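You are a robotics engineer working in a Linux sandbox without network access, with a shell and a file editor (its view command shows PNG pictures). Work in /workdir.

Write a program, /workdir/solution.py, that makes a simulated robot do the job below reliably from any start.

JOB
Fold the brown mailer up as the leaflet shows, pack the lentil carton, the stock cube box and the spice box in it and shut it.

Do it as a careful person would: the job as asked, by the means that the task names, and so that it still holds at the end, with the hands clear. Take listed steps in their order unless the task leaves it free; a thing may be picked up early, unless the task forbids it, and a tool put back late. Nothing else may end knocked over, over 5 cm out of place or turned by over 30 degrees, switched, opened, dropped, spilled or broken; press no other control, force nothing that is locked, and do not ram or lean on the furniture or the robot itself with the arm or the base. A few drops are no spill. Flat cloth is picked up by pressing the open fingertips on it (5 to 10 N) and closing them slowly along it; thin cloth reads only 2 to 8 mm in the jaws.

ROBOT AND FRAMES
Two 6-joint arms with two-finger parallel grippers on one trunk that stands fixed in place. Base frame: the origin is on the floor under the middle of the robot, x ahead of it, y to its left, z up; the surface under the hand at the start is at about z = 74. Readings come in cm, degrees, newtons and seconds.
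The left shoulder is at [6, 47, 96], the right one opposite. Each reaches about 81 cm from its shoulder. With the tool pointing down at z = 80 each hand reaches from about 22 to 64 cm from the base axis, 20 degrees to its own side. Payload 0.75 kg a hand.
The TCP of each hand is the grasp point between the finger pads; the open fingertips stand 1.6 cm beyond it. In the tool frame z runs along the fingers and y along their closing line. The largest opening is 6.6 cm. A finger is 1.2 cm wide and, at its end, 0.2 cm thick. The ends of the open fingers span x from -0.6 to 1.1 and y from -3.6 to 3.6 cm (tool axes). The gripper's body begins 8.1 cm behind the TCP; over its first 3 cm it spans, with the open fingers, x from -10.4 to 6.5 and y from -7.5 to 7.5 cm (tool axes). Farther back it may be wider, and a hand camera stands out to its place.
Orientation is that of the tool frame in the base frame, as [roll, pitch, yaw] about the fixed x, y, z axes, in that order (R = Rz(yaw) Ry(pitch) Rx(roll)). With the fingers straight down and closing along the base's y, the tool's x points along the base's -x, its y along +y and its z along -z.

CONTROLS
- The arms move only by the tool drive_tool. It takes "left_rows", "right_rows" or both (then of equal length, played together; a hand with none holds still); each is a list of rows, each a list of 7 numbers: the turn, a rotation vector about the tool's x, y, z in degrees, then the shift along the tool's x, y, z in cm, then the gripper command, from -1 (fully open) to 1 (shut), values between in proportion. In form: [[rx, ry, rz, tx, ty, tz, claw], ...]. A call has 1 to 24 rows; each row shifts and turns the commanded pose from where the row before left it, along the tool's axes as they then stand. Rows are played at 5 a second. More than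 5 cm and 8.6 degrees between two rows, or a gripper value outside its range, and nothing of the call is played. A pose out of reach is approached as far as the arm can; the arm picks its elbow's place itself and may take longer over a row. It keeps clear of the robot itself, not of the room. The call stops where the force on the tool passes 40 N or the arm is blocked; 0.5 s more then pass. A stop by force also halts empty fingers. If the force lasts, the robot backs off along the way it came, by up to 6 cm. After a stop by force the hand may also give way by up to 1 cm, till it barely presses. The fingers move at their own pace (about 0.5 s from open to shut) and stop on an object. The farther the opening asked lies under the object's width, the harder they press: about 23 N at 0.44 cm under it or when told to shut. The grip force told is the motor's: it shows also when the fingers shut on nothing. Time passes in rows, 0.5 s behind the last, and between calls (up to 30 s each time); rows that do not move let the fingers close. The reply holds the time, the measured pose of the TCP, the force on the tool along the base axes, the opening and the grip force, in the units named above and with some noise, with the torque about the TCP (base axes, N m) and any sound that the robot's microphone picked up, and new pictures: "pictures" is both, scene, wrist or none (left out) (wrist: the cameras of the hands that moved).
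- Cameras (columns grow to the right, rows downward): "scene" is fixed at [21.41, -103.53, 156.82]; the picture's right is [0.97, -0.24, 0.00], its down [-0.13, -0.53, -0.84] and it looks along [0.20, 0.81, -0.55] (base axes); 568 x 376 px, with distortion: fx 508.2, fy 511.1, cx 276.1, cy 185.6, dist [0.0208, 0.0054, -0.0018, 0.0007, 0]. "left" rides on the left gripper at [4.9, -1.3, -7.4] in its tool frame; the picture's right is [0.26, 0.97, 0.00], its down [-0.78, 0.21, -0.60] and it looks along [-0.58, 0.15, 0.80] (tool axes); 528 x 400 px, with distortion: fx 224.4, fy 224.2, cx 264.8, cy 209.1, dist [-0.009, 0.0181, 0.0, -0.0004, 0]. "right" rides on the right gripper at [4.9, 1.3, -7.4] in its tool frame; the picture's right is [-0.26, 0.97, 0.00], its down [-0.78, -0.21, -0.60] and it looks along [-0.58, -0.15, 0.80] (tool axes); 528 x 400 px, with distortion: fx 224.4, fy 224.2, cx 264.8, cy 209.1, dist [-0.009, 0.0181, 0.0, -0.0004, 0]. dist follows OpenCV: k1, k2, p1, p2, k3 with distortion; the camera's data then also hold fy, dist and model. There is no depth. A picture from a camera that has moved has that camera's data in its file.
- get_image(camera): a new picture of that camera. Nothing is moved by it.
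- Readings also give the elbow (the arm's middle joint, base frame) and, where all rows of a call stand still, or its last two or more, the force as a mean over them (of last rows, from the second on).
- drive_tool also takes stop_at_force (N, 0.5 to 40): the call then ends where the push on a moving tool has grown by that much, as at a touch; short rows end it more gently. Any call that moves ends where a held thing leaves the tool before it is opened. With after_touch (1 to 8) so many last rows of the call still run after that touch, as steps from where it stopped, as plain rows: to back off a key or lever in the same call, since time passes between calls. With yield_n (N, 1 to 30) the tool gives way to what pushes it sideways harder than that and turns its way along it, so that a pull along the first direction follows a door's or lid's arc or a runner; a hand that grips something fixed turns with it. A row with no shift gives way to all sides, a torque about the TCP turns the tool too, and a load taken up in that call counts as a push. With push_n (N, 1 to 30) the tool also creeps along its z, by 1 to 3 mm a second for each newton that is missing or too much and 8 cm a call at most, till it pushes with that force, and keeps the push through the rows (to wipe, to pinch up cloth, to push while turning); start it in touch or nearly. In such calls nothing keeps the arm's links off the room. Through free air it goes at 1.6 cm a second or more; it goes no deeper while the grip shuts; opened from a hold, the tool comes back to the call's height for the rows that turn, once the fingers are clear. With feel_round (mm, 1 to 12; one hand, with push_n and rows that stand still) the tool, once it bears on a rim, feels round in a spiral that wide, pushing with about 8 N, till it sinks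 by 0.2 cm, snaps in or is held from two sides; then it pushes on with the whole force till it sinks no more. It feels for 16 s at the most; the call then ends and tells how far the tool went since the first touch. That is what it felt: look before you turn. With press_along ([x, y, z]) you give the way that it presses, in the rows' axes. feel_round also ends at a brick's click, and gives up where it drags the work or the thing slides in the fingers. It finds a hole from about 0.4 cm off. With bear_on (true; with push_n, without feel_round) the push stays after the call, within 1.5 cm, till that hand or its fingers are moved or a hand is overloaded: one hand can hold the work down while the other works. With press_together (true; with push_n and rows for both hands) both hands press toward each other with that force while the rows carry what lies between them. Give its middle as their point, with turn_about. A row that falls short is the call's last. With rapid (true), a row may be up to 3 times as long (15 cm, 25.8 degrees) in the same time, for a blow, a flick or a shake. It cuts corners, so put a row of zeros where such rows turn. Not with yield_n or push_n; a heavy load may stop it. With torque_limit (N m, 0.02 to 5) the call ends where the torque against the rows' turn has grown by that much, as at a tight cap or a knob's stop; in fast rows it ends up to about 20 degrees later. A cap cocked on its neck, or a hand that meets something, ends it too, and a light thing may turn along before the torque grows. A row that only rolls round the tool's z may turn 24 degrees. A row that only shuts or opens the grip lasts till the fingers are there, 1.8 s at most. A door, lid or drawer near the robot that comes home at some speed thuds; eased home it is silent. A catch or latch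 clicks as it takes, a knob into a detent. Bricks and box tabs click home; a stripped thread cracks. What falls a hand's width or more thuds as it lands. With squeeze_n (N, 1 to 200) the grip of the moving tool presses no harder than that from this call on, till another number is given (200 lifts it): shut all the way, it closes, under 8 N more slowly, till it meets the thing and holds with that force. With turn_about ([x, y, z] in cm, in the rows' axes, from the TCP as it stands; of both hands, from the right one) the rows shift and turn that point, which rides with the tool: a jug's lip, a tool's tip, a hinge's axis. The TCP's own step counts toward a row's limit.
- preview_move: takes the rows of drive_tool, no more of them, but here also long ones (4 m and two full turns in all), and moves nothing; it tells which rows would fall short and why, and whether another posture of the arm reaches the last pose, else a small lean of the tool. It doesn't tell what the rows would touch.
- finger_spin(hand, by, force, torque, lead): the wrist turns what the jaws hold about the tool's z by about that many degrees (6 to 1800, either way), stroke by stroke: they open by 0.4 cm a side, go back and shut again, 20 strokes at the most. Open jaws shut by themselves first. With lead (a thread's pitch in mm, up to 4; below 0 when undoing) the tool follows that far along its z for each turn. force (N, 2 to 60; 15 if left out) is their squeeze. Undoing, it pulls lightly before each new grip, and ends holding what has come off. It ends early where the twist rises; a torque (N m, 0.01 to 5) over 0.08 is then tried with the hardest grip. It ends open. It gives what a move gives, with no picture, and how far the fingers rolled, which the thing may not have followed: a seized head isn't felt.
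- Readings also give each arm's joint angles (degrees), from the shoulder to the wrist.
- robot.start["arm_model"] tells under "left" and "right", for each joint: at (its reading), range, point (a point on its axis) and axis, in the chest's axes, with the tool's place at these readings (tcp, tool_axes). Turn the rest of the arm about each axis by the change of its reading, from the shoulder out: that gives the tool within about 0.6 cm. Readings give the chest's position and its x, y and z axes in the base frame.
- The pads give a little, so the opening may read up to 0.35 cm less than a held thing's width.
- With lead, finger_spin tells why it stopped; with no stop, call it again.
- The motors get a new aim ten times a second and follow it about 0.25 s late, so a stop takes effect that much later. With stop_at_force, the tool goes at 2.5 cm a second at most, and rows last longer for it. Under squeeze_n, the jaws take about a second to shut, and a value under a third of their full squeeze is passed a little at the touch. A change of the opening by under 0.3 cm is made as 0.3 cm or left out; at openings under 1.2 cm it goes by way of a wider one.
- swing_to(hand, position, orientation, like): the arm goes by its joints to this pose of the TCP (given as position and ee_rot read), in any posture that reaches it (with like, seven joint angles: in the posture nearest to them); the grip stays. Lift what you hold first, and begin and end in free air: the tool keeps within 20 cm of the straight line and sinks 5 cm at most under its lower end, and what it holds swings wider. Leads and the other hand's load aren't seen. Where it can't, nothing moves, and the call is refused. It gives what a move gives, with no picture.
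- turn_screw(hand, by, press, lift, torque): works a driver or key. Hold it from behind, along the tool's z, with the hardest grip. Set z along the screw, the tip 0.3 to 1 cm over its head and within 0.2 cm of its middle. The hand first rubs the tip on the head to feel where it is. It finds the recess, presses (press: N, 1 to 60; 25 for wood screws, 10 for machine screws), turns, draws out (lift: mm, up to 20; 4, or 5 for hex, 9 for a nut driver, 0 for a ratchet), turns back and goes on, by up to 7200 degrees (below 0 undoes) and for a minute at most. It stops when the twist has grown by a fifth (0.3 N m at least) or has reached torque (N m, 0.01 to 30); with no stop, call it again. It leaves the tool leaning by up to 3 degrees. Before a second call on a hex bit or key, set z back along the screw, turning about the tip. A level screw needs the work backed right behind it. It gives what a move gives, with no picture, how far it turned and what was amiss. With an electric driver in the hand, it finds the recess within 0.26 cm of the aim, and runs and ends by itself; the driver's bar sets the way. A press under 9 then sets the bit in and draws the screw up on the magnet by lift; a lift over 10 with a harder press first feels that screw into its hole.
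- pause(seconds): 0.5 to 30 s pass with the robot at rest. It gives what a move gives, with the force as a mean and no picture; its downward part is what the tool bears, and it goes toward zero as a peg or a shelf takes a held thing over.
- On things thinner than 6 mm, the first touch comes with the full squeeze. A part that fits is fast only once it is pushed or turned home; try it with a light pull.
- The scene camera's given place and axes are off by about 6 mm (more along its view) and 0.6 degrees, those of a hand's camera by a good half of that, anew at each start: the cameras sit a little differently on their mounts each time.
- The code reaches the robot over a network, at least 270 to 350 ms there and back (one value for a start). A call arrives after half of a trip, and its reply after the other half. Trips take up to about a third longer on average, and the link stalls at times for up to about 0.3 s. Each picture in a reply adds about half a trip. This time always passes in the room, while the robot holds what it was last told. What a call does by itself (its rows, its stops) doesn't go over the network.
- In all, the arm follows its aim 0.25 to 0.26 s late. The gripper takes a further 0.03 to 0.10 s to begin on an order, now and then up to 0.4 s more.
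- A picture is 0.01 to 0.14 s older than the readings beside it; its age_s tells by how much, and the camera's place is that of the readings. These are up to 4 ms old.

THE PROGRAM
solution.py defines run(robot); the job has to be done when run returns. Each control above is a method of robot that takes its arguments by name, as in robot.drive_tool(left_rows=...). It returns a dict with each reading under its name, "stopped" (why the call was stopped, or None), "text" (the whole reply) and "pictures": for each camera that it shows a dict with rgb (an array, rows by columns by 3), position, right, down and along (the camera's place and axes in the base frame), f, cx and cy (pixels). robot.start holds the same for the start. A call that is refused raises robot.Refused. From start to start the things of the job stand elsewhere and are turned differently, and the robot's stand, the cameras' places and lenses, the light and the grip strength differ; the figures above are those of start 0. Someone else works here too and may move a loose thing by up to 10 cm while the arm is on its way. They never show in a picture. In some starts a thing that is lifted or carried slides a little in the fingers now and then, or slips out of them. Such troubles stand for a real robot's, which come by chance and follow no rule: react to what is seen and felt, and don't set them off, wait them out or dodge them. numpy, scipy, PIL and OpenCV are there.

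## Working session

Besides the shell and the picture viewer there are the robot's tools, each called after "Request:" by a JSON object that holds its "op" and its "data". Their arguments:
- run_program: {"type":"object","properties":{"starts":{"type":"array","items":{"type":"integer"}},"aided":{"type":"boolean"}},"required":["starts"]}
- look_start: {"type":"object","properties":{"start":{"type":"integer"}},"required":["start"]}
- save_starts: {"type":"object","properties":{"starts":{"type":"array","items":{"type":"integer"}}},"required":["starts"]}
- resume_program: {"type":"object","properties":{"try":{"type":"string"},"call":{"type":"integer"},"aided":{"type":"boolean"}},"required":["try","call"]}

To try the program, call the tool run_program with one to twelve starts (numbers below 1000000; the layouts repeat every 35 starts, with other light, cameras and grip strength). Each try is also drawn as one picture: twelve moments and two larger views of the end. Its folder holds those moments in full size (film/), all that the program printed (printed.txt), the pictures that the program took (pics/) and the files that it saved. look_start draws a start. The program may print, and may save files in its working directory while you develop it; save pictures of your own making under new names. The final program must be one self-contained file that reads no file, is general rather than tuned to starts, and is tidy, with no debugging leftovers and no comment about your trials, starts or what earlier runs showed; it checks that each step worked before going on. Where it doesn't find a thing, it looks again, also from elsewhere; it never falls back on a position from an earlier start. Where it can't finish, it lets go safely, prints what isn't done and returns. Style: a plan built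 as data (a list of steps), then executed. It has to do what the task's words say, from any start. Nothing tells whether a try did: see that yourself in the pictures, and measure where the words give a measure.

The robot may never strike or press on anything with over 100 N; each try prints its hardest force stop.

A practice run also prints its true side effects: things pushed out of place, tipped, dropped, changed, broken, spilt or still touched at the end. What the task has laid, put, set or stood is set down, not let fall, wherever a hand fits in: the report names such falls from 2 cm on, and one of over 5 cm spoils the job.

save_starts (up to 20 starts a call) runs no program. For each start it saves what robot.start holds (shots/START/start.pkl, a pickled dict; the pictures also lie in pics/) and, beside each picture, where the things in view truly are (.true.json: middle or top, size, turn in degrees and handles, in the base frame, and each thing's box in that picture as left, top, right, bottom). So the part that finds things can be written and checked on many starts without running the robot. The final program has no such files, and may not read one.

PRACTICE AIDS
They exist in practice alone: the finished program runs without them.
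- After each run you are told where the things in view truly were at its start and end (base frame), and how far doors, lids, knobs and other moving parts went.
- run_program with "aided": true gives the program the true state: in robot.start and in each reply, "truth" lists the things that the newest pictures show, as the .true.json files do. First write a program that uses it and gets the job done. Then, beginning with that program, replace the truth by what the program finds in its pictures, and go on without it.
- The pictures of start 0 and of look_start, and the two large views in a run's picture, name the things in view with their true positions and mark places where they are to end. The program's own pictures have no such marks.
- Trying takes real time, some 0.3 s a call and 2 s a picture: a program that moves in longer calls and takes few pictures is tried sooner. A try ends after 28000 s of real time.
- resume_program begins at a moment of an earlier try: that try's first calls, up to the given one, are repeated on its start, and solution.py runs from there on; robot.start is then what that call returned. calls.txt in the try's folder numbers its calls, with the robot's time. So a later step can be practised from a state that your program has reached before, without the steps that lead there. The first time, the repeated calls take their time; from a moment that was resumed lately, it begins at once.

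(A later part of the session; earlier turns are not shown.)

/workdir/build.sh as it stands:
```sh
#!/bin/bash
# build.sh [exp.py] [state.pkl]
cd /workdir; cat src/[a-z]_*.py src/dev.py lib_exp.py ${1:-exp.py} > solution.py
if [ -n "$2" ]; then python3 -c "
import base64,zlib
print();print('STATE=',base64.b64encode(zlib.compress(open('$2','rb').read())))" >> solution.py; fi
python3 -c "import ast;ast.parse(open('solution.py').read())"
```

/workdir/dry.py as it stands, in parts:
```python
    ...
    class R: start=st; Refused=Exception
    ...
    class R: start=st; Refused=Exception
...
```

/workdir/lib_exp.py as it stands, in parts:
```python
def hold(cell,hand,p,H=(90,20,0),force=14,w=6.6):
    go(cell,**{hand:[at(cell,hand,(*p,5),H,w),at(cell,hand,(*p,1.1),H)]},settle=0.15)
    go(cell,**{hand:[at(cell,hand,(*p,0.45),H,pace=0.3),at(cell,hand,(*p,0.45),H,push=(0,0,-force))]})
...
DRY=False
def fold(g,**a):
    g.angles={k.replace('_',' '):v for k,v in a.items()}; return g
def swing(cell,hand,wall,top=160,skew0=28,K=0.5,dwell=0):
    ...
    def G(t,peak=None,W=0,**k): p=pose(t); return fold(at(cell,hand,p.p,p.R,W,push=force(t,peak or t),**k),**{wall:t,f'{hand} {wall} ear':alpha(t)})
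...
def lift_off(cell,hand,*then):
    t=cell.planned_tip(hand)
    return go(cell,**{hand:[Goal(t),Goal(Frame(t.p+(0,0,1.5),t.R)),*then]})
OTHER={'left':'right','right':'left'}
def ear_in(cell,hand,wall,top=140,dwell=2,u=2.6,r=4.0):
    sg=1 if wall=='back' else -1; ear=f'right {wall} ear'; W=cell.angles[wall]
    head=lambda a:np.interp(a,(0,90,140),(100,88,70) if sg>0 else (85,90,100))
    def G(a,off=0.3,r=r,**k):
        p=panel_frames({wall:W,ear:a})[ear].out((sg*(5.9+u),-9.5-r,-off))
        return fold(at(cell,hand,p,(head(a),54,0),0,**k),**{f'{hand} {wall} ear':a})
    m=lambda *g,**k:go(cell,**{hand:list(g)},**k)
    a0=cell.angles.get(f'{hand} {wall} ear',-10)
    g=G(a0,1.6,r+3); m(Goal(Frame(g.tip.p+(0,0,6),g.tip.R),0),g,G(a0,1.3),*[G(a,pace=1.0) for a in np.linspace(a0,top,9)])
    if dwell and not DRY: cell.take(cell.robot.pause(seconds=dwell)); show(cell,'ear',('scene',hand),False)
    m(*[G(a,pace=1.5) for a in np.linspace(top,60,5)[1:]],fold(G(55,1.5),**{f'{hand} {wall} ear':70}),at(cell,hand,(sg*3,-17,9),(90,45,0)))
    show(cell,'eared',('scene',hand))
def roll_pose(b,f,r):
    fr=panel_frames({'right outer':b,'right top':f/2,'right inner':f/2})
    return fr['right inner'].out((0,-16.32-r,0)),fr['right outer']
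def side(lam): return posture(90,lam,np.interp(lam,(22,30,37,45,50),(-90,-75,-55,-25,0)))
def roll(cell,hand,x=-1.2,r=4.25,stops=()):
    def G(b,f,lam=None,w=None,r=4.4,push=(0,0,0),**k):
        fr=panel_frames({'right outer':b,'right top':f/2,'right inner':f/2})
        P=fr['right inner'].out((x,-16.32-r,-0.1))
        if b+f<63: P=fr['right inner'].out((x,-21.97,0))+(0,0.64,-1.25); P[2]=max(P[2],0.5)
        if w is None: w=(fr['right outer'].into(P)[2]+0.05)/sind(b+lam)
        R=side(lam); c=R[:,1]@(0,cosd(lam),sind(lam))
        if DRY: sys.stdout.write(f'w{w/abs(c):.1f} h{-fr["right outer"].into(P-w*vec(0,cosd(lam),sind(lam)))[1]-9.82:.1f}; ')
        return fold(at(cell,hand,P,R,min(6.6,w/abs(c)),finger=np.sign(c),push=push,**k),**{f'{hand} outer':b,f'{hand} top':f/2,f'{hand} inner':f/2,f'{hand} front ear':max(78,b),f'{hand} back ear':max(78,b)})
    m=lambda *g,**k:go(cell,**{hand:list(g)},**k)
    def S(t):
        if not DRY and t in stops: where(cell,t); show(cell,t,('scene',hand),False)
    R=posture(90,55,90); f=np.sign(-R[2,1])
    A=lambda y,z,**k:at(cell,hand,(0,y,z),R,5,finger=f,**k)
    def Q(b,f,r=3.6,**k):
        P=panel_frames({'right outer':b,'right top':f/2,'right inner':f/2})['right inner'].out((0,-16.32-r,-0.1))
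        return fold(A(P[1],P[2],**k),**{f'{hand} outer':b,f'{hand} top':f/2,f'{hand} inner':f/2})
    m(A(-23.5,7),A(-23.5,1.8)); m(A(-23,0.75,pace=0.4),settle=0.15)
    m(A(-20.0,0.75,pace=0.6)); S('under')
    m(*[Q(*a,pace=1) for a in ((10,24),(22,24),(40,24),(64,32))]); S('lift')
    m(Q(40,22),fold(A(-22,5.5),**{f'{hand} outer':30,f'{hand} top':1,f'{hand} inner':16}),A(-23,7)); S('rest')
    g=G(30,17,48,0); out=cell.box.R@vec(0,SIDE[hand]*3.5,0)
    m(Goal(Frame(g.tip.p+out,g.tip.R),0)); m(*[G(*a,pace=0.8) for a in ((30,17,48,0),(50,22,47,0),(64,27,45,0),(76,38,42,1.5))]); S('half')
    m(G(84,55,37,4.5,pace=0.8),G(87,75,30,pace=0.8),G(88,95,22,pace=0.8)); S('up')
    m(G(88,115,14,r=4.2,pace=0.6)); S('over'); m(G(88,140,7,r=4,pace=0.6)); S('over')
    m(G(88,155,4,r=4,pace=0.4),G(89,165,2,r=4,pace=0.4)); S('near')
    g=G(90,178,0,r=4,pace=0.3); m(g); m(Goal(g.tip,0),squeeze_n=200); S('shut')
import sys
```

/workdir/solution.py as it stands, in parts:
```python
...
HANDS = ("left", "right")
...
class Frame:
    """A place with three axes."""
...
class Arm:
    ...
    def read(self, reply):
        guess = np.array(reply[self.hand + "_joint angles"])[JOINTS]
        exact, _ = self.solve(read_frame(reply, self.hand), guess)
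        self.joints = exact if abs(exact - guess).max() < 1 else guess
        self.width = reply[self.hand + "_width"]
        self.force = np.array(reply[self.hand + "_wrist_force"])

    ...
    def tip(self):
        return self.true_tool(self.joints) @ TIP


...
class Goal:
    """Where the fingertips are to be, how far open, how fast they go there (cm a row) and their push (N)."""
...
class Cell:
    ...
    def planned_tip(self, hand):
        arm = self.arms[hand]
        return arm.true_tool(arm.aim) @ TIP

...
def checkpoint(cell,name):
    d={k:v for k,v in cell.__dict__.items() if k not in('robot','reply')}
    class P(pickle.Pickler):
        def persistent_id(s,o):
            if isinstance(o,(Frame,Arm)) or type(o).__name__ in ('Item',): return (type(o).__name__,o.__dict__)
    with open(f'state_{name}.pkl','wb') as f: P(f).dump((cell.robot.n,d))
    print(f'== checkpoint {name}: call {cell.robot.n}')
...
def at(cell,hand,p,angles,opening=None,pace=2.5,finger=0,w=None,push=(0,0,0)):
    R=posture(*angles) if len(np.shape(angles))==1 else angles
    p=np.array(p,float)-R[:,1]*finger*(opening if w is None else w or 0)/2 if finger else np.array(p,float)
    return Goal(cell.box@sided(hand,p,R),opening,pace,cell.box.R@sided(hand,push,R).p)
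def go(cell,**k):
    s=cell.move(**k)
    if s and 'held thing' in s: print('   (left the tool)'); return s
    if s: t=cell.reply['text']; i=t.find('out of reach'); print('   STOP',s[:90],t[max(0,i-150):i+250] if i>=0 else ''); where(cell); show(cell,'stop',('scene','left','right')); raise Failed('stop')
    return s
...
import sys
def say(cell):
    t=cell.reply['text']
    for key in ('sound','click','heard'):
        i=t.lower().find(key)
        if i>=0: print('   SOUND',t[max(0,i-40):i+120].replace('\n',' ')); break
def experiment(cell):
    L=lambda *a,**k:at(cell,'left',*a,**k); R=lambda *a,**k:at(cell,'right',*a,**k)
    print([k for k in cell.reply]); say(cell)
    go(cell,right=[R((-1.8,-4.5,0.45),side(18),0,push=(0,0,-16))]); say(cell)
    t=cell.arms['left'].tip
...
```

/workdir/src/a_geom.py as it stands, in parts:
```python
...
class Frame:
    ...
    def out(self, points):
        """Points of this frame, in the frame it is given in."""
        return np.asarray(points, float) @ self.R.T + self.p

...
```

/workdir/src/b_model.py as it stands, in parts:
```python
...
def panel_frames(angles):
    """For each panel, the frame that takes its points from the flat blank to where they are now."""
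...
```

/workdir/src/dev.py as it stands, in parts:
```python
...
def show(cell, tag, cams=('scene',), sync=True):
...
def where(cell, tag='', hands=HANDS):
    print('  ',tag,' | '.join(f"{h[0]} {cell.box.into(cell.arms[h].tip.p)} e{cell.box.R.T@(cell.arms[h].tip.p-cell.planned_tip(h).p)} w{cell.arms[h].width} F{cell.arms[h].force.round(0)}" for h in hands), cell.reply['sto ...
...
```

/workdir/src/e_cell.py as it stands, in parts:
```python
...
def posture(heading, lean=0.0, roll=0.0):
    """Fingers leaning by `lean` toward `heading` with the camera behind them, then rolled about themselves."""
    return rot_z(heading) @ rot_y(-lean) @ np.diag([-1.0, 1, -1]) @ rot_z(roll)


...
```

Request:
{"op": "resume_program", "data": {"try": "runs/041_start14", "call": 327, "aided": true}}

```text
start 14: the program ran to its end; ended at 561 s after 14 calls; force stops 0; side effects: soup box is still touched; soup box left inner is still touched; picture: runs/042_start14/film.png
truly, at the start (base frame, cm): brown mailer middle [30.8, -5.0, 74.1], turned -89.0 degrees; lentil carton middle [47.6, 31.2, 74.9], turned -108.0 degrees; brown mailer inside top [31.2, -5.0, 74.3], turned -89.0 degrees; stock cube box middle [53.2, 22.5, 74.9], turned -101.0 degrees; spice box middle [52.0, -25.6, 74.9], turned -78.0 degrees; brown mailer left inner wall middle [30.5, 14.2, 74.1], turned to 0.0 degrees (shut 90.0, open 0.0); brown mailer left wall top middle [30.5, 11.0, 74.1], turned to 0.0 degrees (shut 90.0, open 0.0); brown mailer back wall middle [39.6, -4.8, 74.1], turned to -0.0 degrees (shut 90.0, open 0.0); brown mailer right outer wall middle [31.1, -17.7, 74.1], turned to -0.0 degrees (shut 90.0, open 0.0); brown mailer left outer wall middle [30.6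, 7.8, 74.1], turned to -0.0 degrees (shut 90.0, open 0.0); brown mailer right back ear middle [39.7, -16.9, 74.1], turned to 0.0 degrees (shut 90.0, open 0.0); brown mailer left back ear middle [39.3, 7.3, 74.1], turned to 0.0 degrees (shut 90.0, open 0.0); brown mailer right wall top middle [31.1, -21.0, 74.1], turned to 0.0 degrees (shut 90.0, open 0.0); brown mailer front wall middle [22.1, -5.1, 74.1], turned to 0.0 degrees (shut 90.0, open 0.0); brown mailer right front ear middle [22.4, -17.2, 74.1], turned to -0.0 degrees (shut 90.0, open 0.0); brown mailer left front ear middle [21.9, 7.0, 74.1], turned to -0.0 degrees (shut 90.0, open 0.0)
truly, at the end (base frame, cm): brown mailer middle [41.3, 1.0, 74.1], turned -85.0 degrees; lentil carton middle [47.6, 31.2, 74.9], turned -108.0 degrees; brown mailer inside top [41.7, 1.0, 74.3], turned -85.0 degrees; spice box middle [52.0, -25.6, 74.9], turned -78.0 degrees; brown mailer left wall top middle [40.5, 10.8, 80.2], turned to 45.3 degrees (shut 90.0, open 0.0); brown mailer left inner wall middle [40.6, 8.8, 78.2], turned to 98.2 degrees (shut 90.0, open 0.0); brown mailer left outer wall middle [40.4, 10.9, 77.1], turned to 87.3 degrees (shut 90.0, open 0.0); brown mailer left front ear middle [36.8, 10.2, 77.3], turned to 89.0 degrees (shut 90.0, open 0.0); brown mailer front wall middle [35.0, 0.5, 77.0], turned to 82.1 degrees (shut 90.0, open 0.0); brown mailer right front ear middle [38.3, -9.3, 77.2], turned to 78.2 degrees (shut 90.0, open 0.0); brown mailer right back ear middle [45.8, -8.8, 77.2], turned to 75.1 degrees (shut 90.0, open 0.0); brown mailer right outer wall middle [42.3, -11.7, 74.2], turned to 0.1 degrees (shut 90.0, open 0.0); brown mailer back wall middle [47.5, 1.5, 77.0], turned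 to 82.1 degrees (shut 90.0, open 0.0); brown mailer left lid wing middle [47.7, 12.4, 85.7], turned to 1.4 degrees (shut 90.0, open 0.0); brown mailer right wall top middle [42.5, -14.9, 74.2], turned to 0.5 degrees (shut 90.0, open 0.0); brown mailer lid middle [48.6, 1.6, 85.6], turned to 0.8 degrees (shut 90.0, open 0.0)
truly, parts that move: brown mailer left inner wall turns from 90 (shut) to 0 (open) degrees: 0 at the start, 0 to 120.6 on the way, 98.2 at the end; brown mailer left wall top turns from 90 (shut) to 0 (open) degrees: 0 at the start, 0 to 61.7 on the way, 45.3 at the end; brown mailer back wall turns from 90 (shut) to 0 (open) degrees: -0 at the start, -0 to 92.3 on the way, 82.1 at the end; brown mailer right outer wall turns from 90 (shut) to 0 (open) degrees: -0 at the start, -0 to 0.2 on the way, 0.1 at the end; brown mailer left outer wall turns from 90 (shut) to 0 (open) degrees: -0 at the start, -0 to 91.1 on the way, 87.3 at the end; brown mailer right back ear turns from 90 (shut) to 0 (open) degrees: 0 at the start, 0 to 75.3 on the way, 75.1 at the end; brown mailer left back ear turns from 90 (shut) to 0 (open) degrees: 0 at the start, 0 to 94.4 on the way, 89 at the end; brown mailer right wall top turns from 90 (shut) to 0 (open) degrees: 0 at the start, 0 to 0.6 on the way, 0.5 at the end
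['stopped', 'text', 'time_s', 'left_position', 'left_ee_rot', 'left_wrist_force', 'left_moment', 'left_width', 'left_gripper_force', 'left_joint angles', 'left_elbow', 'right_position', 'right_ee_rot', 'right_wrist_force', 'right_moment', 'right_width', 'right_gripper_force', 'right_joint angles', 'right_elbow', 'chest position', 'chest axes', 'taken', 'truth', 'pictures', 'arm_model']
    l [-0.7  8.7  3.4] e[ 0. -0. -0.] w0.83 F[ 1. -1.  2.] | r [-1.6 -4.5  0.4] e[ 0.2  0.  -0. ] w0.0 F[-2. -2.  6.] 
[p10] [41.3, 1.0, 74.1] 4.7 F=82 B=82 Lfe=90 Lbe=90 Lo=90 Lt=60 Li=120 Lw=1 Rfe=78 Rbe=75
    l [-1.   9.5  3.4] e[ 0.  0. -0.] w0.83 F[ 2. -1. 10.] | r [-1.9 -3.7  0.4] e[ 0.2  0.  -0. ] w0.0 F[-2. -2.  6.] 
[p20] [41.3, 1.0, 74.1] 4.7 F=82 B=82 Lfe=90 Lbe=90 Lo=90 Lt=60 Li=120 Lw=1 Rfe=78 Rbe=75
    l [-1.   9.3  3.5] e[ 0.  -0.2  0.1] w2.05 F[-1.  2. -1.] | r [-1.9 -3.7  0.4] e[ 0.2  0.  -0. ] w0.0 F[-1. -1.  6.] 
[o2] [41.3, 1.0, 74.1] 4.7 F=82 B=82 Lfe=89 Lbe=89 Lo=89 Lt=52 Li=110 Lw=1 Rfe=78 Rbe=75
    l [-1.   9.2  3.6] e[ 0.  -0.3  0.2] w3.97 F[-4.  2. -2.] | r [-1.9 -3.7  0.4] e[ 0.2  0.  -0. ] w0.0 F[-0. -1.  7.] 
[o4] [41.3, 1.0, 74.1] 4.7 F=82 B=82 Lfe=89 Lbe=89 Lo=87 Lt=45 Li=98 Lw=1 Rfe=78 Rbe=75
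```

```bash
cd /workdir && cat runs/032_start14/printed.txt | cut -c1-200; grep -h "^\[top\]\|^\[rel\]" runs/0[23]*/printed.txt runs/040*/printed.txt | cut -c1-150; cat runs/040_start14/solution.py | sed -n '/^def experiment/,$p' | cut -c1-220 | grep -v STATE
```

```text
[ear] [40.4, 1.3, 74.1] 5.1 F=84 B=74 Lfe=-15 Lbe=-5 Rfe=-7 Rbe=133 Rw=-1
[eared] [40.4, 1.3, 74.1] 5.1 F=84 B=74 Lfe=-15 Lbe=-5 Rbe=76 Ri=14 Rw=-1
[ear] [40.5, 1.3, 74.1] 5.1 F=79 B=74 Lfe=-15 Lbe=-5 Rfe=138 Rbe=76 Ri=14
[eared] [40.5, 1.3, 74.1] 5.1 F=79 B=74 Lfe=-15 Lbe=-5 Rfe=79 Rbe=76 Ri=14
[ear] [40.9, 1.8, 74.1] 5.1 F=79 B=75 Lfe=-15 Lbe=135 Li=13 Rfe=79 Rbe=75
[eared] [40.9, 1.8, 74.1] 5.1 F=79 B=75 Lfe=-15 Lbe=77 Li=13 Rfe=79 Rbe=75
[ear] [40.9, 1.7, 74.1] 5.1 F=79 B=75 Lfe=138 Lbe=77 Li=13 Rfe=78 Rbe=75 Ri=14
[eared] [40.9, 1.8, 74.1] 5.1 F=79 B=75 Lfe=79 Lbe=77 Li=13 Rfe=78 Rbe=75 Ri=14
[all] [40.9, 1.6, 74.1] 5.1 F=79 Lfe=78 Lbe=77 Li=13 Rfe=78 Rbe=75 Ri=14 Rw=-1
== checkpoint ears: call 288
[rel] [34.1, 0.7, 74.2] 12.4 Lfe=1 Lbe=-3 Lt=1 Li=14 Rbe=-8 Ri=14
[top] [33.9, 1.3, 74.2] 11.4 B=147 Lbe=-37 Lt=1 Li=14 Ri=14
[top] [33.3, 1.4, 74.7] 9.1 t4 B=151 Lfe=3 Lbe=-43 Lo=4 Lt=1 Li=14 Ri=14
[rel] [34.3, 0.9, 74.2] 13.2 Lfe=1 Lbe=-11 Li=14 Ri=14
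[top] [34.0, 1.2, 74.2] 11.7 t1 B=146 Lbe=-36 Lt=1 Li=14 Ri=14
[top] [33.5, 1.3, 74.4] 9.8 t1 B=149 Lbe=-38 Lo=1 Lt=1 Li=14 Ri=14
[rel] [34.3, 0.8, 74.1] 12.1 Lfe=1 Lbe=-9 Lt=1 Li=14 Ri=14
[top] [33.3, 1.9, 74.3] 12.8 t1 B=146 Lbe=-37 Li=14 Ri=14
[top] [32.8, 2.1, 74.4] 11.0 t1 B=149 Lfe=1 Lbe=-39 Lo=2 Li=14 Ri=14
[rel] [32.4, 2.0, 74.1] 8.0 Lfe=1 Lbe=-5 Li=14 Rfe=19 Rbe=-14 Ri=14
[top] [41.2, 1.6, 74.2] 2.2 F=148 B=75 Lfe=-24 Li=14 Rfe=-36 Rbe=-14 Ri=14 Rw=-1
[top] [41.3, 1.6, 74.3] 1.8 t1 F=150 B=73 Lfe=-34 Li=14 Rfe=-38 Rbe=-14 Ro=2 Ri=14 Rw=-1
[rel] [40.1, 1.8, 74.1] 5.1 Lfe=-15 Lbe=-5 Li=13 Rfe=-7 Rbe=-10 Ri=14
[top] [30.7, 2.1, 74.2] -2.2 B=144 Lfe=1 Lbe=-32 Li=14 Rbe=-14 Ri=14
[top] [30.4, 2.2, 74.2] -4.0 B=146 Lfe=1 Lbe=-32 Li=14 Rbe=-24 Ri=14
[rel] [33.3, 1.3, 74.1] 12.1 Lfe=1 Lbe=-3 Li=14 Rfe=19 Ri=14
[top] [44.2, 2.7, 74.2] -12.1 F=143 B=79 Lfe=-12 Li=14 Rfe=-32 Rbe=-11 Ri=14
[top] [44.2, 2.8, 74.2] -12.1 F=144 B=79 Lfe=-17 Li=14 Rfe=-32 Rbe=-11 Ri=14
[rel] [40.8, 3.7, 74.2] 2.2 Lfe=-6 Lbe=-4 Li=14 Rfe=-3 Rbe=-11 Ri=14
def experiment(cell):
    L=lambda *a,**k:at(cell,'left',*a,**k); R=lambda *a,**k:at(cell,'right',*a,**k)
    cell.angles={'left inner':15,'right inner':15}
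    hold(cell,'right',(-3,0),(70,35,0),w=5,force=22)
    swing(cell,'left','back',top=158,dwell=25); show(cell,'b',('scene','right'))
    for _ in range(2): drag(cell,on_table(42,4,4),x=-2.5,w=5); show(cell,'drag')
    checkpoint(cell,'back')
    go(cell,left=[L((-2,-8,10),(82,15,0))],right=[R((-6,-20,12),(70,10,0))])
    hold(cell,'left',(-1.2,-1),(82,20,0),w=3.6,force=22)
    swing(cell,'right','front',top=158,skew0=5,dwell=25); show(cell,'f',('scene','right'))
    checkpoint(cell,'front')
```

```bash
cd /workdir && python3 - <<'E'
import re
s=open('lib_exp.py').read()
s=s.replace("head=lambda a:np.interp(a,(0,90,140),(100,88,70) if sg>0 else (85,90,100))","head=lambda a:np.interp(a,(0,90,140,170),(100,88,72,64) if sg>0 else (85,90,102,114))")
s=s.replace("""    m(Goal(Frame(g.tip.p+out,g.tip.R),0)); m(*[G(*a,pace=0.8) for a in ((30,17,48,0),(50,22,47,0),(64,27,45,0),(76,38,42,1.5))]); S('half')
    m(G(84,55,37,4.5,pace=0.8),G(87,75,30,pace=0.8),G(88,95,22,pace=0.8)); S('up')
    m(G(88,115,14,r=4.2,pace=0.6)); S('over'); m(G(88,140,7,r=4,pace=0.6)); S('over')
    m(G(88,155,4,r=4,pace=0.4),G(89,165,2,r=4,pace=0.4)); S('near')
    g=G(90,178,0,r=4,pace=0.3); m(g); m(Goal(g.tip,0),squeeze_n=200); S('shut')""",
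"""    m(Goal(Frame(g.tip.p+out,g.tip.R),0)); m(*[G(*a,pace=0.8) for a in ((30,17,48,0),(50,22,47,0),(64,27,45,0),(76,38,42,1.5))]); S('half')
    m(G(84,55,37,4.5,pace=0.8),G(86,75,30,6.6,pace=0.8)); S('up')
    fs=np.r_[np.linspace(80,150,14),np.linspace(154,178,7)]; I=np.interp
    m(*[G(I(f,(80,150,178),(87,88,90)),f,I(f,(75,95,115,140,178),(30,22,14,7,0)),r=I(f,(95,140),(4.4,4)),pace=3) for f in fs]); say(cell); S('near')
    m(Goal(cell.planned_tip(hand),0),squeeze_n=200); say(cell); S('shut')""")
s=s.replace("g=G(a0,1.6,r+3); m(Goal(Frame(g.tip.p+(0,0,6),g.tip.R),0),g,G(a0,1.3)","g=G(a0,1.6 if a0<40 else 3,r+3*(a0<40)); m(Goal(Frame(g.tip.p+(0,0,6),g.tip.R),0),g,G(a0,1.3)")
s+='''
def say(cell):
    if DRY: return
    t=cell.reply['text']
    for key in ('sound','click','heard'):
        i=t.lower().find(key)
        if i>=0: print('   SOUND',t[max(0,i-40):i+120].replace('\\n',' ')); break
'''
open('lib_exp.py','w').write(s)
E
sed -n '/^def experiment/,$p' runs/032_start14/solution.py | grep -v STATE | cut -c1-200
cat > exp.py <<'E'
def experiment(cell):
    L=lambda *a,**k:at(cell,'left',*a,**k); R=lambda *a,**k:at(cell,'right',*a,**k)
    cell.angles.update(back=75,front=79)
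    for hand in ('right','left'):
        o=OTHER[hand]
        for h in HANDS: cell.swing(h,at(cell,h,(-2,-18,13),(90,20,0)).tip)
        go(cell,**{o:[at(cell,o,(-1.5,-6,11),(90,20,0),3.6)]})
        hold(cell,o,(-1.5,-4),(90,20,0),w=3.6,force=14)
        for wall in ('back','front'): ear_in(cell,hand,wall,top=166)
        lift_off(cell,o,at(cell,o,(-1.5,-6,11),(90,20,0)))
    checkpoint(cell,'ears')
    if not DRY: print(cell.reply['text']); print(cell.robot.preview_move(left_rows=[[0,0,0,0,0,0,0]]))
E
./build.sh exp.py runs/032_start14/state_ears.pkl && python3 dry.py q
```

```text
def experiment(cell):
    L=lambda *a,**k:at(cell,'left',*a,**k); R=lambda *a,**k:at(cell,'right',*a,**k)
    cell.angles.update(back=75,front=80)
    for hand in ('right','left'):
        o=OTHER[hand]
        go(cell,**{o:[at(cell,o,(-1,-8,11),(90,15,0))],hand:[at(cell,hand,(0,-21,12),(90,45,0))]})
        hold(cell,o,(-1.5,-4),(90,20,0),w=3.6,force=12)
        for wall in ('back','front'): ear_in(cell,hand,wall)
        lift_off(cell,o,at(cell,o,(-1,-6,9),(90,15,0)),at(cell,o,(-1,-20,12),(90,15,0)))
    show(cell,'all',('scene','left','right'))
    checkpoint(cell,'ears')

  dry r 28 j [  37   45   94  108   31 -132] tip [ 5.2 -5.7  3. ] r.shank-right back ear:0.7@4 r.rail-right wing:0.2@12
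  dry r 12 j [  22   34   95   59   56 -112] tip [  3. -17.   9.] r.rail-right wing:0.8@1
  dry r 27 j [  34   49   86   68   64 -128] tip [-5.  -5.7  3. ] r.shank-right front ear:0.7@5
  dry l 28 j [  36   39  108  138   28 -153] tip [5.2 5.7 3. ] l.shank-left back ear:0.7@5 l.rail-left wing:0.2@12
  dry l 12 j [  19   25  114   71   45 -118] tip [ 3. 17.  9.] l.rail-left wing:0.8@1
  dry l 27 j [  33   42  102   81   54 -135] tip [-5.   5.7  3. ] l.shank-left front ear:0.7@4
dry ok
```

```bash
cd /workdir && cat > exp.py <<'E'
def experiment(cell):
    L=lambda *a,**k:at(cell,'left',*a,**k); R=lambda *a,**k:at(cell,'right',*a,**k)
    cell.angles.update(back=78,front=80)
    for hand in ('right','left'):
        o=OTHER[hand]
        go(cell,**{o:[at(cell,o,(-1,-8,11),(90,15,0))],hand:[at(cell,hand,(0,-21,12),(90,45,0))]})
        hold(cell,o,(-1.5,-4),(90,20,0),w=3.6,force=14)
        for wall in ('back','front'): ear_in(cell,hand,wall,top=166)
        lift_off(cell,o,at(cell,o,(-1,-6,9),(90,15,0)),at(cell,o,(-1,-20,12),(90,15,0)))
    show(cell,'all',('scene','left','right'))
    checkpoint(cell,'ears')
    if not DRY:
        go(cell,left=[Goal(cell.planned_tip('left'))]); print(cell.reply['text']); print(cell.robot.preview_move(left_rows=[[0,0,0,0,0,0,0]]))
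E
./build.sh exp.py runs/040_start14/state_front.pkl && python3 dry.py q | tail -1
```

```text
dry ok
```

Request:
{"op": "resume_program", "data": {"try": "runs/040_start14", "call": 222, "aided": true}}

```text
start 14: the program ran to its end; ended at 502 s after 45 calls; force stops 0; side effects: none; picture: runs/043_start14/film.png
truly, at the start (base frame, cm): brown mailer middle [30.8, -5.0, 74.1], turned -89.0 degrees; lentil carton middle [47.6, 31.2, 74.9], turned -108.0 degrees; brown mailer inside top [31.2, -5.0, 74.3], turned -89.0 degrees; stock cube box middle [53.2, 22.5, 74.9], turned -101.0 degrees; spice box middle [52.0, -25.6, 74.9], turned -78.0 degrees; brown mailer left inner wall middle [30.5, 14.2, 74.1], turned to 0.0 degrees (shut 90.0, open 0.0); brown mailer left wall top middle [30.5, 11.0, 74.1], turned to 0.0 degrees (shut 90.0, open 0.0); brown mailer back wall middle [39.6, -4.8, 74.1], turned to -0.0 degrees (shut 90.0, open 0.0); brown mailer right outer wall middle [31.1, -17.7, 74.1], turned to -0.0 degrees (shut 90.0, open 0.0); brown mailer left outer wall middle [30.6, 7.8, 74.1], turned to -0.0 degrees (shut 90.0, open 0.0); brown mailer right back ear middle [39.7, -16.9, 74.1], turned to 0.0 degrees (shut 90.0, open 0.0); brown mailer left back ear middle [39.3, 7.3, 74.1], turned to 0.0 degrees (shut 90.0, open 0.0); brown mailer right wall top middle [31.1, -21.0, 74.1], turned to 0.0 degrees (shut 90.0, open 0.0); brown mailer front wall middle [22.1, -5.1, 74.1], turned to 0.0 degrees (shut 90.0, open 0.0); brown mailer right front ear middle [22.4, -17.2, 74.1], turned to -0.0 degrees (shut 90.0, open 0.0); brown mailer left front ear middle [21.9, 7.0, 74.1], turned to -0.0 degrees (shut 90.0, open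 0.0)
truly, at the end (base frame, cm): brown mailer middle [41.0, 3.8, 74.1], turned -88.0 degrees; lentil carton middle [47.6, 31.2, 74.9], turned -108.0 degrees; brown mailer inside top [41.4, 3.8, 74.3], turned -88.0 degrees; stock cube box middle [57.3, 21.6, 74.9], turned -92.0 degrees; spice box middle [52.0, -25.6, 74.9], turned -78.0 degrees; brown mailer left inner wall middle [40.3, 22.9, 74.9], turned to 14.0 degrees (shut 90.0, open 0.0); brown mailer left wall top middle [40.4, 19.8, 74.2], turned to 0.2 degrees (shut 90.0, open 0.0); brown mailer left front ear middle [36.5, 13.1, 77.5], turned to 91.6 degrees (shut 90.0, open 0.0); brown mailer left outer wall middle [40.5, 16.5, 74.2], turned to 0.0 degrees (shut 90.0, open 0.0); brown mailer right inner wall middle [41.6, -15.3, 74.9], turned to 13.8 degrees (shut 90.0, open 0.0); brown mailer left back ear middle [44.9, 13.3, 77.6], turned to 92.1 degrees (shut 90.0, open 0.0); brown mailer right wall top middle [41.5, -12.2, 74.2], turned to 0.5 degrees (shut 90.0, open 0.0); brown mailer left lid wing middle [49.9, 14.9, 85.3], turned to 0.3 degrees (shut 90.0, open 0.0); brown mailer right lid wing middle [50.7, -6.7, 85.3], turned to 0.1 degrees (shut 90.0, open 0.0); brown mailer right front ear middle [37.2, -5.8, 77.5], turned to 89.7 degrees (shut 90.0, open 0.0); brown mailer right outer wall middle [41.4, -9.0, 74.2], turned to 0.4 degrees (shut 90.0, open 0.0)
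truly, parts that move: brown mailer left inner wall turns from 90 (shut) to 0 (open) degrees: 0 at the start, 0 to 14.4 on the way, 14 at the end; brown mailer left wall top turns from 90 (shut) to 0 (open) degrees: 0 at the start, 0 to 0.9 on the way, 0.2 at the end; brown mailer back wall turns from 90 (shut) to 0 (open) degrees: -0 at the start, -0 to 146.2 on the way, 72.7 at the end; brown mailer right outer wall turns from 90 (shut) to 0 (open) degrees: -0 at the start, -0 to 2.5 on the way, 0.4 at the end; brown mailer left outer wall turns from 90 (shut) to 0 (open) degrees: -0 at the start, -0 to 2.4 on the way, 0 at the end; brown mailer right back ear turns from 90 (shut) to 0 (open) degrees: 0 at the start, -24.1 to 160.7 on the way, 92 at the end; brown mailer left back ear turns from 90 (shut) to 0 (open) degrees: 0 at the start, -31.8 to 160.6 on the way, 92.1 at the end; brown mailer right wall top turns from 90 (shut) to 0 (open) degrees: 0 at the start, 0 to 0.9 on the way, 0.5 at the end
4.9], 'size': [4.5, 6.5, 1.8], 'yaw': -92.0, 'tilt': 0, 'foot_top_z': [74.0, 75.8]}, {'name': 'spice box', 'centre': [52.0, -25.6, 74.9], 'size': [4.5, 5.5, 1.8], 'yaw': -78.0, 'tilt': 0, 'foot_top_z': [74.0, 75.8]}, {'name': 'brown mailer left inner wall', 'centre': [40.3, 22.9, 74.9], 'handles': [[40.2, 24.9, 75.4]], 'moves': 'turns', 'axis': [1.0, 0.03, 0.0], 'pivot': [40.4, 20.1, 74.2], 'now': 14.0, 'shut_open': [90.0, 0.0]}, {'name': 'brown mailer left wall top', 'centre': [40.4, 19.8, 74.2], 'moves': 'turns', 'axis': [1.0, 0.03, 0.0], 'pivot': [40.4, 19.4, 74.2], 'now': 0.2, 'shut_open': [90.0, 0.0]}, {'name': 'brown mailer left front ear', 'centre': [36.5, 13.1, 77.5], 'handles': [[38.7, 13.1, 77.7]], 'moves': 'turns', 'axis': [0.26, 0.01, -0.97], 'pivot': [34.0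, 13.0, 77.0], 'now': 91.6, 'shut_open': [90.0, 0.0]}, {'name': 'brown mailer left outer wall', 'centre': [40.5, 16.5, 74.2], 'moves': 'turns', 'axis': [1.0, 0.03, 0.0], 'pivot': [40.6, 13.6, 74.1], 'now': 0.0, 'shut_open': [90.0, 0.0]}, {'name': 'brown mailer right inner wall', 'centre': [41.6, -15.3, 74.9], 'handles': [[41.7, -17.3, 75.5]], 'moves': 'turns', 'axis': [-1.0, -0.03, 0.0], 'pivot': [41.5, -12.5, 74.2], 'now': 13.8, 'shut_open': [90.0, 0.0]}, {'name': 'brown mailer left back ear', 'centre': [44.9, 13.3, 77.6], 'handles': [[42.8, 13.2, 77.8]], 'moves': 'turns', 'axis': [0.3, 0.01, 0.95], 'pivot': [47.4, 13.5, 77.0], 'now': 92.1, 'shut_open': [90.0, 0.0]}, {'name': 'brown mailer right wall top', 'centre': [41.5, -12.2, 74.2], 'moves': 'turns', 'axis': [-1.0, -0.03, 0.0], 'pivot': [41.5, -11.8, 74.2], 'now': 0.5, 'shut_open': [90.0, 0.0]}, {'name': 'brown mailer left lid wing', 'centre': [49.9, 14.9, 85.3], 'handles': [[50.2, 16.9, 86.5]], 'moves': 'turns', 'axis': [0.3, 0.01, 0.95], 'pivot': [49.9, 12.8, 85.0], 'now': 0.3, 'shut_open': [90.0, 0.0]}, {'name': 'brown mailer right lid wing', 'centre': [50.7, -6.7, 85.3], 'handles': [[51.1, -8.7, 86.5]], 'moves': 'turns', 'axis': [-0.3, -0.01, -0.95], 'pivot': [50.5, -4.6, 85.0], 'now': 0.1, 'shut_open': [90.0, 0.0]}, {'name': 'brown mailer right front ear', 'centre': [37.2, -5.8, 77.5], 'handles': [[39.3, -5.8, 77.7]], 'moves': 'turns', 'axis': [-0.26, -0.01, 0.97], 'pivot': [34.6, -5.9, 77.0], 'now': 89.7, 'shut_open': [90.0, 0.0]}, {'name': 'brown mailer right outer wall', 'centre': [41.4, -9.0, 74.2], 'moves': 'turns', 'axis': [-1.0, -0.03, 0.0], 'pivot': [41.3, -6.0, 74.1], 'now': 0.4, 'shut_open': [90.0, 0.0]}], 'pictures': {}}
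```

```bash
cd /workdir && cut -c1-900 runs/043_start14/printed.txt | head -20 | cut -c1-700
```

```text
[ear] [40.8, 3.7, 74.1] 2.2 F=84 B=73 Lfe=-6 Lbe=-4 Rbe=161
[eared] [40.8, 3.6, 74.1] 2.2 F=84 B=73 Lfe=-6 Lbe=-4 Rfe=-2 Rbe=92 Ri=14
[ear] [40.8, 3.6, 74.1] 2.2 F=74 B=73 Lbe=-4 Rfe=156 Rbe=92 Ri=14
[eared] [40.9, 3.6, 74.1] 2.2 F=74 B=73 Lbe=-4 Rfe=90 Rbe=92 Ri=14
[ear] [40.9, 3.8, 74.1] 1.8 F=74 B=73 Lbe=161 Rfe=90 Rbe=92 Ri=14
[eared] [40.9, 3.8, 74.1] 1.8 F=74 B=73 Lbe=92 Li=14 Rfe=90 Rbe=92 Ri=14
[ear] [40.9, 3.8, 74.1] 1.8 F=75 B=73 Lfe=160 Lbe=92 Li=14 Rfe=90 Rbe=92 Ri=14
[eared] [40.9, 3.8, 74.1] 1.8 F=75 B=73 Lfe=92 Lbe=92 Li=14 Rfe=90 Rbe=92 Ri=14
[all] [41.0, 3.8, 74.1] 1.8 Lfe=92 Lbe=92 Li=14 Rfe=90 Rbe=92 Ri=14
== checkpoint ears: call 265
time_s: 501.3
left_position: [38.26, 21.53, 84.99]
left_ee_rot: [-178.0, 47.7, 94.9]
left_wrist_force: [0.3, -1.2, -3.8]
left_mean force: [0.31, -0.52, -3.97]
left_moment: [0.08, -0.06, 0.09]
left_width: 0.0
left_gripper_force: 25.0
left_joint angles: [18.7, 19.1, 0.0, 124.0, 74.2, 45.8, -126.7]
left_elbow: [20.6, 42.09, 122.4]
```

```bash
cd /workdir && cat > exp.py <<'E'
def experiment(cell):
    L=lambda *a,**k:at(cell,'left',*a,**k); R=lambda *a,**k:at(cell,'right',*a,**k)
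    cell.angles.update(back=76,front=76)
    go(cell,right=[R((-1,-8,11),side(15))],left=[L((-9,-16,12),(90,40,0),0)])
    hold(cell,'right',(-1.8,-4.5),side(18),w=0,force=16)
    H=(75,45,0)
    go(cell,left=[L((-10,-8,8),H),L((-9,-7.5,4.5),H),L((-5.9,-7.5,4.5),H,pace=0.5)]); show(cell,'F',sync=False)
    go(cell,left=[L((-8,-7.5,4.5),H,pace=0.3),L((-9,-16,10),H)])
    H=(100,50,0)
    go(cell,left=[L((12,-19,11),H),L((12,-11.5,11),H),L((5.6,-11.5,11),H,pace=0.5)]); show(cell,'B',sync=False)
    go(cell,left=[L((9.5,-11.5,11),H,pace=0.3),L((10,-19,11),H),L((-1,-22,12),(90,45,90))]); show(cell,'B0',('scene','left'))
    checkpoint(cell,'upright')
    roll(cell,'left',stops=('half','up','near','shut'))
    t=cell.planned_tip('left')
    go(cell,left=[Goal(t,2)]); say(cell); show(cell,'o2',('scene','left'))
    go(cell,left=[Goal(t,4)]); say(cell); show(cell,'o4',('scene','left'))
    checkpoint(cell,'side1')
E
./build.sh exp.py runs/043_start14/state_ears.pkl && python3 dry.py q | cut -c1-250
```

```text
  dry l 13 j [  39   26  125  118   27 -142] tip [-5.9  7.5  4.5] l.shank-front:0.7@2 l.shank-left front ear:0.6@2
  dry l 12 j [  30    7  142  101   31 -133] tip [-9. 16. 10.] l.shank-front:0.7@0 l.shank-left front ear:0.6@0
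  dry l 25 j [  18   35   93   63   61 -115] tip [ 5.6 11.5 11. ] l.shank-left wing:0.7@2
  dry l 32 j [  9  16 122  64  54 -33] tip [-1. 22. 12.] l.shank-left wing:0.6@0
  dry l 6 j [ 10  37 118  87  55 -60] tip [-0.  18.6  2.8] l.shank-left inner:0.7@1
w0.0 h10.8; w0.0 h10.8; w0.0 h10.7; w0.0 h10.5; w2.5 h9.4; w5.5 h6.8; w6.8 h4.8; w5.5 h5.0; w5.5 h4.8; w5.5 h4.5; w5.4 h4.3; w5.3 h4.1; w5.1 h3.9; w4.9 h3.7; w4.7 h3.6; w4.5 h3.4; w4.2 h3.2; w4.0 h3.0; w3.7 h2.9; w3.4 h2.7; w3.1 h2.5; w2.9 h2.3; w2.6
  dry l 1 j [  44   39   87    3   55 -134] tip [-1.2  9.4  2. ] l.shank-left inner:0.7@1 hands:0.8@1
  dry l 1 j [  44   39   87    3   55 -134] tip [-1.2  9.4  2. ] hands:0.8@1
  dry l 1 j [  44   39   87    3   55 -134] tip [-1.2  9.4  2. ] hands:0.8@1
dry ok
```

Request:
{"op": "resume_program", "data": {"try": "runs/043_start14", "call": 265, "aided": true}}

```text
start 14: the program ran to its end; ended at 572 s after 40 calls; force stops 0; side effects: soup box is still touched; soup box left inner is still touched; picture: runs/044_start14/film.png
truly, at the start (base frame, cm): brown mailer middle [30.8, -5.0, 74.1], turned -89.0 degrees; lentil carton middle [47.6, 31.2, 74.9], turned -108.0 degrees; brown mailer inside top [31.2, -5.0, 74.3], turned -89.0 degrees; stock cube box middle [53.2, 22.5, 74.9], turned -101.0 degrees; spice box middle [52.0, -25.6, 74.9], turned -78.0 degrees; brown mailer left inner wall middle [30.5, 14.2, 74.1], turned to 0.0 degrees (shut 90.0, open 0.0); brown mailer left wall top middle [30.5, 11.0, 74.1], turned to 0.0 degrees (shut 90.0, open 0.0); brown mailer back wall middle [39.6, -4.8, 74.1], turned to -0.0 degrees (shut 90.0, open 0.0); brown mailer right outer wall middle [31.1, -17.7, 74.1], turned to -0.0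 degrees (shut 90.0, open 0.0); brown mailer left outer wall middle [30.6, 7.8, 74.1], turned to -0.0 degrees (shut 90.0, open 0.0); brown mailer right back ear middle [39.7, -16.9, 74.1], turned to 0.0 degrees (shut 90.0, open 0.0); brown mailer left back ear middle [39.3, 7.3, 74.1], turned to 0.0 degrees (shut 90.0, open 0.0); brown mailer right wall top middle [31.1, -21.0, 74.1], turned to 0.0 degrees (shut 90.0, open 0.0); brown mailer front wall middle [22.1, -5.1, 74.1], turned to 0.0 degrees (shut 90.0, open 0.0); brown mailer right front ear middle [22.4, -17.2, 74.1], turned to -0.0 degrees (shut 90.0, open 0.0); brown mailer left front ear middle [21.9, 7.0, 74.1], turned to -0.0 degrees (shut 90.0, open 0.0)
truly, at the end (base frame, cm): brown mailer middle [41.0, 3.8, 74.1], turned -88.0 degrees; lentil carton middle [47.6, 31.2, 74.9], turned -108.0 degrees; brown mailer inside top [41.4, 3.8, 74.3], turned -88.0 degrees; stock cube box middle [57.3, 21.6, 74.9], turned -92.0 degrees; spice box middle [52.0, -25.6, 74.9], turned -78.0 degrees; brown mailer left inner wall middle [40.7, 12.0, 78.0], turned to 112.0 degrees (shut 90.0, open 0.0); brown mailer left outer wall middle [40.7, 13.7, 77.1], turned to 88.1 degrees (shut 90.0, open 0.0); brown mailer left front ear middle [37.2, 13.2, 77.1], turned to 89.3 degrees (shut 90.0, open 0.0); brown mailer left wall top middle [40.7, 13.6, 80.2], turned to 40.6 degrees (shut 90.0, open 0.0); brown mailer right front ear middle [37.8, -5.8, 77.1], turned to 89.7 degrees (shut 90.0, open 0.0); brown mailer front wall middle [34.9, 3.6, 77.0], turned to 86.4 degrees (shut 90.0, open 0.0); brown mailer right back ear middle [44.7, -5.5, 77.0], turned to 92.0 degrees (shut 90.0, open 0.0); brown mailer right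 outer wall middle [41.4, -9.0, 74.2], turned to 0.4 degrees (shut 90.0, open 0.0); brown mailer back wall middle [47.0, 4.0, 77.1], turned to 87.3 degrees (shut 90.0, open 0.0); brown mailer right wall top middle [41.5, -12.2, 74.2], turned to 0.5 degrees (shut 90.0, open 0.0); brown mailer left lid wing middle [46.9, 14.8, 85.8], turned to 1.4 degrees (shut 90.0, open 0.0)
truly, parts that move: brown mailer left inner wall turns from 90 (shut) to 0 (open) degrees: 0 at the start, 0 to 131.2 on the way, 112 at the end; brown mailer left wall top turns from 90 (shut) to 0 (open) degrees: 0 at the start, 0 to 57.3 on the way, 40.6 at the end; brown mailer back wall turns from 90 (shut) to 0 (open) degrees: -0 at the start, -0 to 92.3 on the way, 87.3 at the end; brown mailer right outer wall turns from 90 (shut) to 0 (open) degrees: -0 at the start, -0 to 0.7 on the way, 0.4 at the end; brown mailer left outer wall turns from 90 (shut) to 0 (open) degrees: -0 at the start, -0 to 90.5 on the way, 88.1 at the end; brown mailer right back ear turns from 90 (shut) to 0 (open) degrees: 0 at the start, -11.1 to 160.7 on the way, 92 at the end; brown mailer left back ear turns from 90 (shut) to 0 (open) degrees: 0 at the start, -3.6 to 160.6 on the way, 89.3 at the end; brown mailer right wall top turns from 90 (shut) to 0 (open) degrees: 0 at the start, 0 to 0.5 on the way, 0.5 at the end
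[F] [41.0, 3.8, 74.1] 1.8 F=92 B=73 Lfe=92 Lbe=92 Li=14 Rfe=90 Rbe=92
[B] [41.0, 3.8, 74.1] 1.8 F=86 B=92 lid=4 Lfe=92 Lbe=92 Lw=5 Rfe=90 Rbe=92
[B0] [41.0, 3.8, 74.1] 1.8 F=86 B=87 lid=2 Li=14 Lw=2 Rfe=90 Rbe=92 Ri=14
== checkpoint upright: call 281
   half l [-2.1 10.2 10.2] e[0.2 0.  0.1] w2.5 F[-5.  3.  1.] | r [-1.7 -4.6  0.4] e[ 0.1 -0.1 -0. ] w0.0 F[ 0. -1. 16.] 
[half] [41.0, 3.8, 74.1] 1.8 F=86 B=87 Lfe=92 Lbe=92 Lo=81 Lt=6 Li=23 Lw=2 Rfe=90 Rbe=92
   up l [-1.4  8.5  7. ] e[0.7 0.  0.4] w6.59 F[-3.  4.  3.] | r [-1.7 -4.6  0.4] e[ 0.1 -0.1 -0. ] w0.0 F[-0. -1. 16.] 
[up] [41.0, 3.8, 74.1] 1.8 F=86 B=87 Lfe=92 Lbe=92 Lo=90 Lt=16 Li=49 Lw=2 Rfe=90 Rbe=92
   near l [-0.9  9.1  2.5] e[ 0.3 -0.2  0.6] w1.57 F[-8.  8.  9.] | r [-1.7 -4.6  0.4] e[ 0.1 -0.1 -0.1] w0.0 F[ 0. -1. 15.] 
[near] [41.0, 3.8, 74.1] 1.8 F=86 B=87 Lfe=90 Lbe=90 Lo=90 Lt=39 Li=129 Lw=1 Rfe=90 Rbe=92
   shut l [-0.8  9.4  2.4] e[0.4 0.1 0.4] w0.9 F[-4.  7.  9.] | r [-1.7 -4.6  0.4] e[ 0.1 -0.1 -0.1] w0.0 F[ 0. -2. 16.] 
[shut] [41.0, 3.8, 74.1] 1.8 F=86 B=88 Lfe=90 Lbe=90 Lo=90 Lt=57 Li=122 Lw=1 Rfe=90 Rbe=92
[o2] [41.0, 3.8, 74.1] 1.8 F=86 B=88 Lfe=90 Lbe=90 Lo=90 Lt=46 Li=119 Rfe=90 Rbe=92
[o4] [41.0, 3.8, 74.1] 1.8 F=86 B=87 Lfe=89 Lbe=89 Lo=88 Lt=41 Li=112 Rfe=90 Rbe=92
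== checkpoint side1: call 305
```

```bash
cd /workdir && python3 - <<'E'
s=open('lib_exp.py').read()
i=s.index('def roll_pose'); j=s.index('def say')
s=s[:i]+'''def roll(cell,hand,x=0.8,xo=-2.2,stops=(),press=(14,22,30)):
    o=OTHER[hand]; m=lambda *g,**k:go(cell,**{hand:list(g)},**k); mo=lambda *g,**k:go(cell,**{o:list(g)},**k)
    def S(t):
        say(cell)
        if not DRY and t in stops: where(cell,t); show(cell,t,('scene',hand,o),False)
    R=posture(90,55,90); f=np.sign(-R[2,1])
    def spot(b,t,i,r,off=0.1): return panel_frames({'right outer':b,'right top':t,'right inner':i})['right inner'].out((0,-16.32-r,-off))
    def tag(g,b,t,i): return fold(g,**{f'{hand} outer':b,f'{hand} top':t,f'{hand} inner':i})
    A=lambda y,z,**k:at(cell,hand,(0,y,z),R,5,finger=f,**k)
    Q=lambda b,t,i,**k:tag(A(*spot(b,t,i,3.6)[1:],**k),b,t,i)
    U=lambda y,z,w,**k:at(cell,hand,(x,y,z),R,w,finger=-f,**k)
    m(A(-23.5,7),A(-23.5,1.8)); m(A(-23,0.75,pace=0.4),settle=0.15)
    m(A(-20.0,0.75,pace=0.6)); S('under')
    m(*[Q(*a,pace=1) for a in ((10,12,12),(22,12,12),(40,12,12),(64,16,16))]); S('lift')
    m(Q(40,11,11),tag(A(-22,5.5),30,1,16),A(-23,7)); S('rest')
    m(U(-23,6.5,0),tag(U(-19,6.0,0),30,1,16),tag(U(-14.5,7,0,pace=1),55,1,16),tag(U(-11.5,7.6,0,pace=0.8),76,2,18),tag(U(-10.6,7.8,1.5,pace=0.8),84,2,18)); S('half')
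    m(tag(U(-9.4,7.9,2.5,pace=0.5),90,5,25),tag(U(-8.4,7.6,3.0,pace=0.5),90,15,45),tag(U(-7.9,6.6,3.7,pace=0.4),90,30,60)); S('up')
    down=lambda F:tag(U(-7.95,5.6,3.7,pace=0.3,push=(0,0,-F)),90,50,75)
    m(down(press[0])); S('held')
    def P(a,r=4.5,lam=45,off=0.35,**k):
        p=spot(90,55,a-55,r,off); return tag(at(cell,o,(xo,-p[1],p[2]),(90,lam,0),0,**k),90,55,a-55)
    t=cell.planned_tip(o)
    mo(Goal(t),Goal(Frame(t.p+(0,0,1.5),t.R),0),at(cell,o,(xo,0,6),(90,35,0),0),P(125,off=2,lam=40)); S('pre')
    mo(*[P(a,pace=0.7) for a in (125,135,145,155,165,173)],P(180,pace=0.3,push=(0,5,0))); S('in')
    for F in press[1:]: m(down(F)); S('press')
    mo(P(180),P(165,pace=0.4),P(150)); S('free')
    m(down(0),U(-8,7,3.7,pace=0.4),U(-12,10,3.7)); S('off')
'''+s[j:]
open('lib_exp.py','w').write(s)
E
cat > exp.py <<'E'
def experiment(cell):
    L=lambda *a,**k:at(cell,'left',*a,**k); R=lambda *a,**k:at(cell,'right',*a,**k)
    cell.angles.update(back=87,front=86,**{f'{h} {w} ear':90 for h in HANDS for w in ('front','back')})
    lift_off(cell,'right',R((-2,-4,9),side(15)),R((-2.2,-3,9),(90,20,0)))
    hold(cell,'right',(-2.2,-3),(90,20,0),w=0,force=18)
    roll(cell,'left',stops=('half','up','held','in','press','free','off'))
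    checkpoint(cell,'side1')
E
cat >> lib_exp.py <<'E'
def side(lam): return posture(90,lam,np.interp(lam,(22,30,37,45,50),(-90,-75,-55,-25,0)))
E
./build.sh exp.py runs/044_start14/state_upright.pkl && python3 dry.py q | cut -c1-250
```

```text
  dry r 23 j [ 50  44  67  17  59 -50] tip [-2.2 -3.   9. ] r.rail-flap:0.7@3
  dry r 4 j [ 50  51  69  19  50 -54] tip [-2.2 -3.   1.1] r.rail-lid:0.9@2
  dry r 9 j [ 50  52  69  19  49 -54] tip [-2.2 -3.   0.4] r.rail-right wing:0.9@2 r.rail-lid:0.9@0
  dry l 5 j [  4  35 120  82  58 -59] tip [-0.  22.1  3.8] r.rail-right wing:0.9@0
  dry l 3 j [  5  37 120  84  57 -61] tip [ 0.  21.6  2.8] r.rail-right wing:0.9@0
  dry l 6 j [ 10  37 118  87  55 -60] tip [-0.  18.6  2.8] r.rail-right wing:0.9@0 l.shank-left inner:0.7@1
  dry l 15 j [ 21  25 114  83  51 -38] tip [-0.  10.9 11.7] r.rail-right wing:0.9@1
  dry l 6 j [  5  26 121  77  59 -50] tip [-0.  21.6  9. ] r.rail-right wing:0.9@1
  dry l 14 j [ 21  33 112  88  51 -46] tip [ 0.8 11.   7.2] r.rail-right wing:0.9@0
  dry l 8 j [ 23  37 109  91  49 -48] tip [0.8 9.  5.1] r.rail-right wing:0.9@1
  dry l 5 j [ 23  39 109  92  49 -49] tip [0.8 9.  4.1] l.shank-left inner:0.8@1 r.rail-right wing:0.9@1
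  dry r 12 j [ 50  51  66  44  42 -71] tip [-2.2  4.3  5.5] l.shank-left inner:0.8@1 r.rail-right wing:0.9@1
  dry r 14 j [ 52  62  55  50  39 -74] tip [-2.2  8.8  1.9] l.shank-left inner:0.9@1 r.rail-lid:0.8@7 r.cam-front:0.2@5 hands:0.4@7
  dry l 3 j [ 23  39 109  92  49 -49] tip [0.8 9.  4.1] l.shank-left inner:0.8@1 r.shank-left inner:0.7@1 r.rail-lid:0.8@1 r.cam-front:0.2@1 hands:0.4@1
  dry l 3 j [ 23  39 109  92  49 -49] tip [0.8 9.  4.1] l.shank-left inner:0.8@1 r.shank-left inner:0.7@1 r.rail-lid:0.8@1 r.cam-front:0.2@1 hands:0.4@1
  dry r 6 j [ 51  57  63  54  38 -80] tip [-2.2  6.6  2.7] l.shank-left inner:0.9@3 r.rail-lid:0.8@1 r.cam-front:0.2@2 hands:0.4@1
  dry l 16 j [ 18  30 114  85  53 -45] tip [ 0.8 13.1  8.5] l.shank-left inner:0.8@1 r.shank-left inner:0.7@1 r.rail-lid:0.9@1 r.cam-front:0.3@1
dry ok
```

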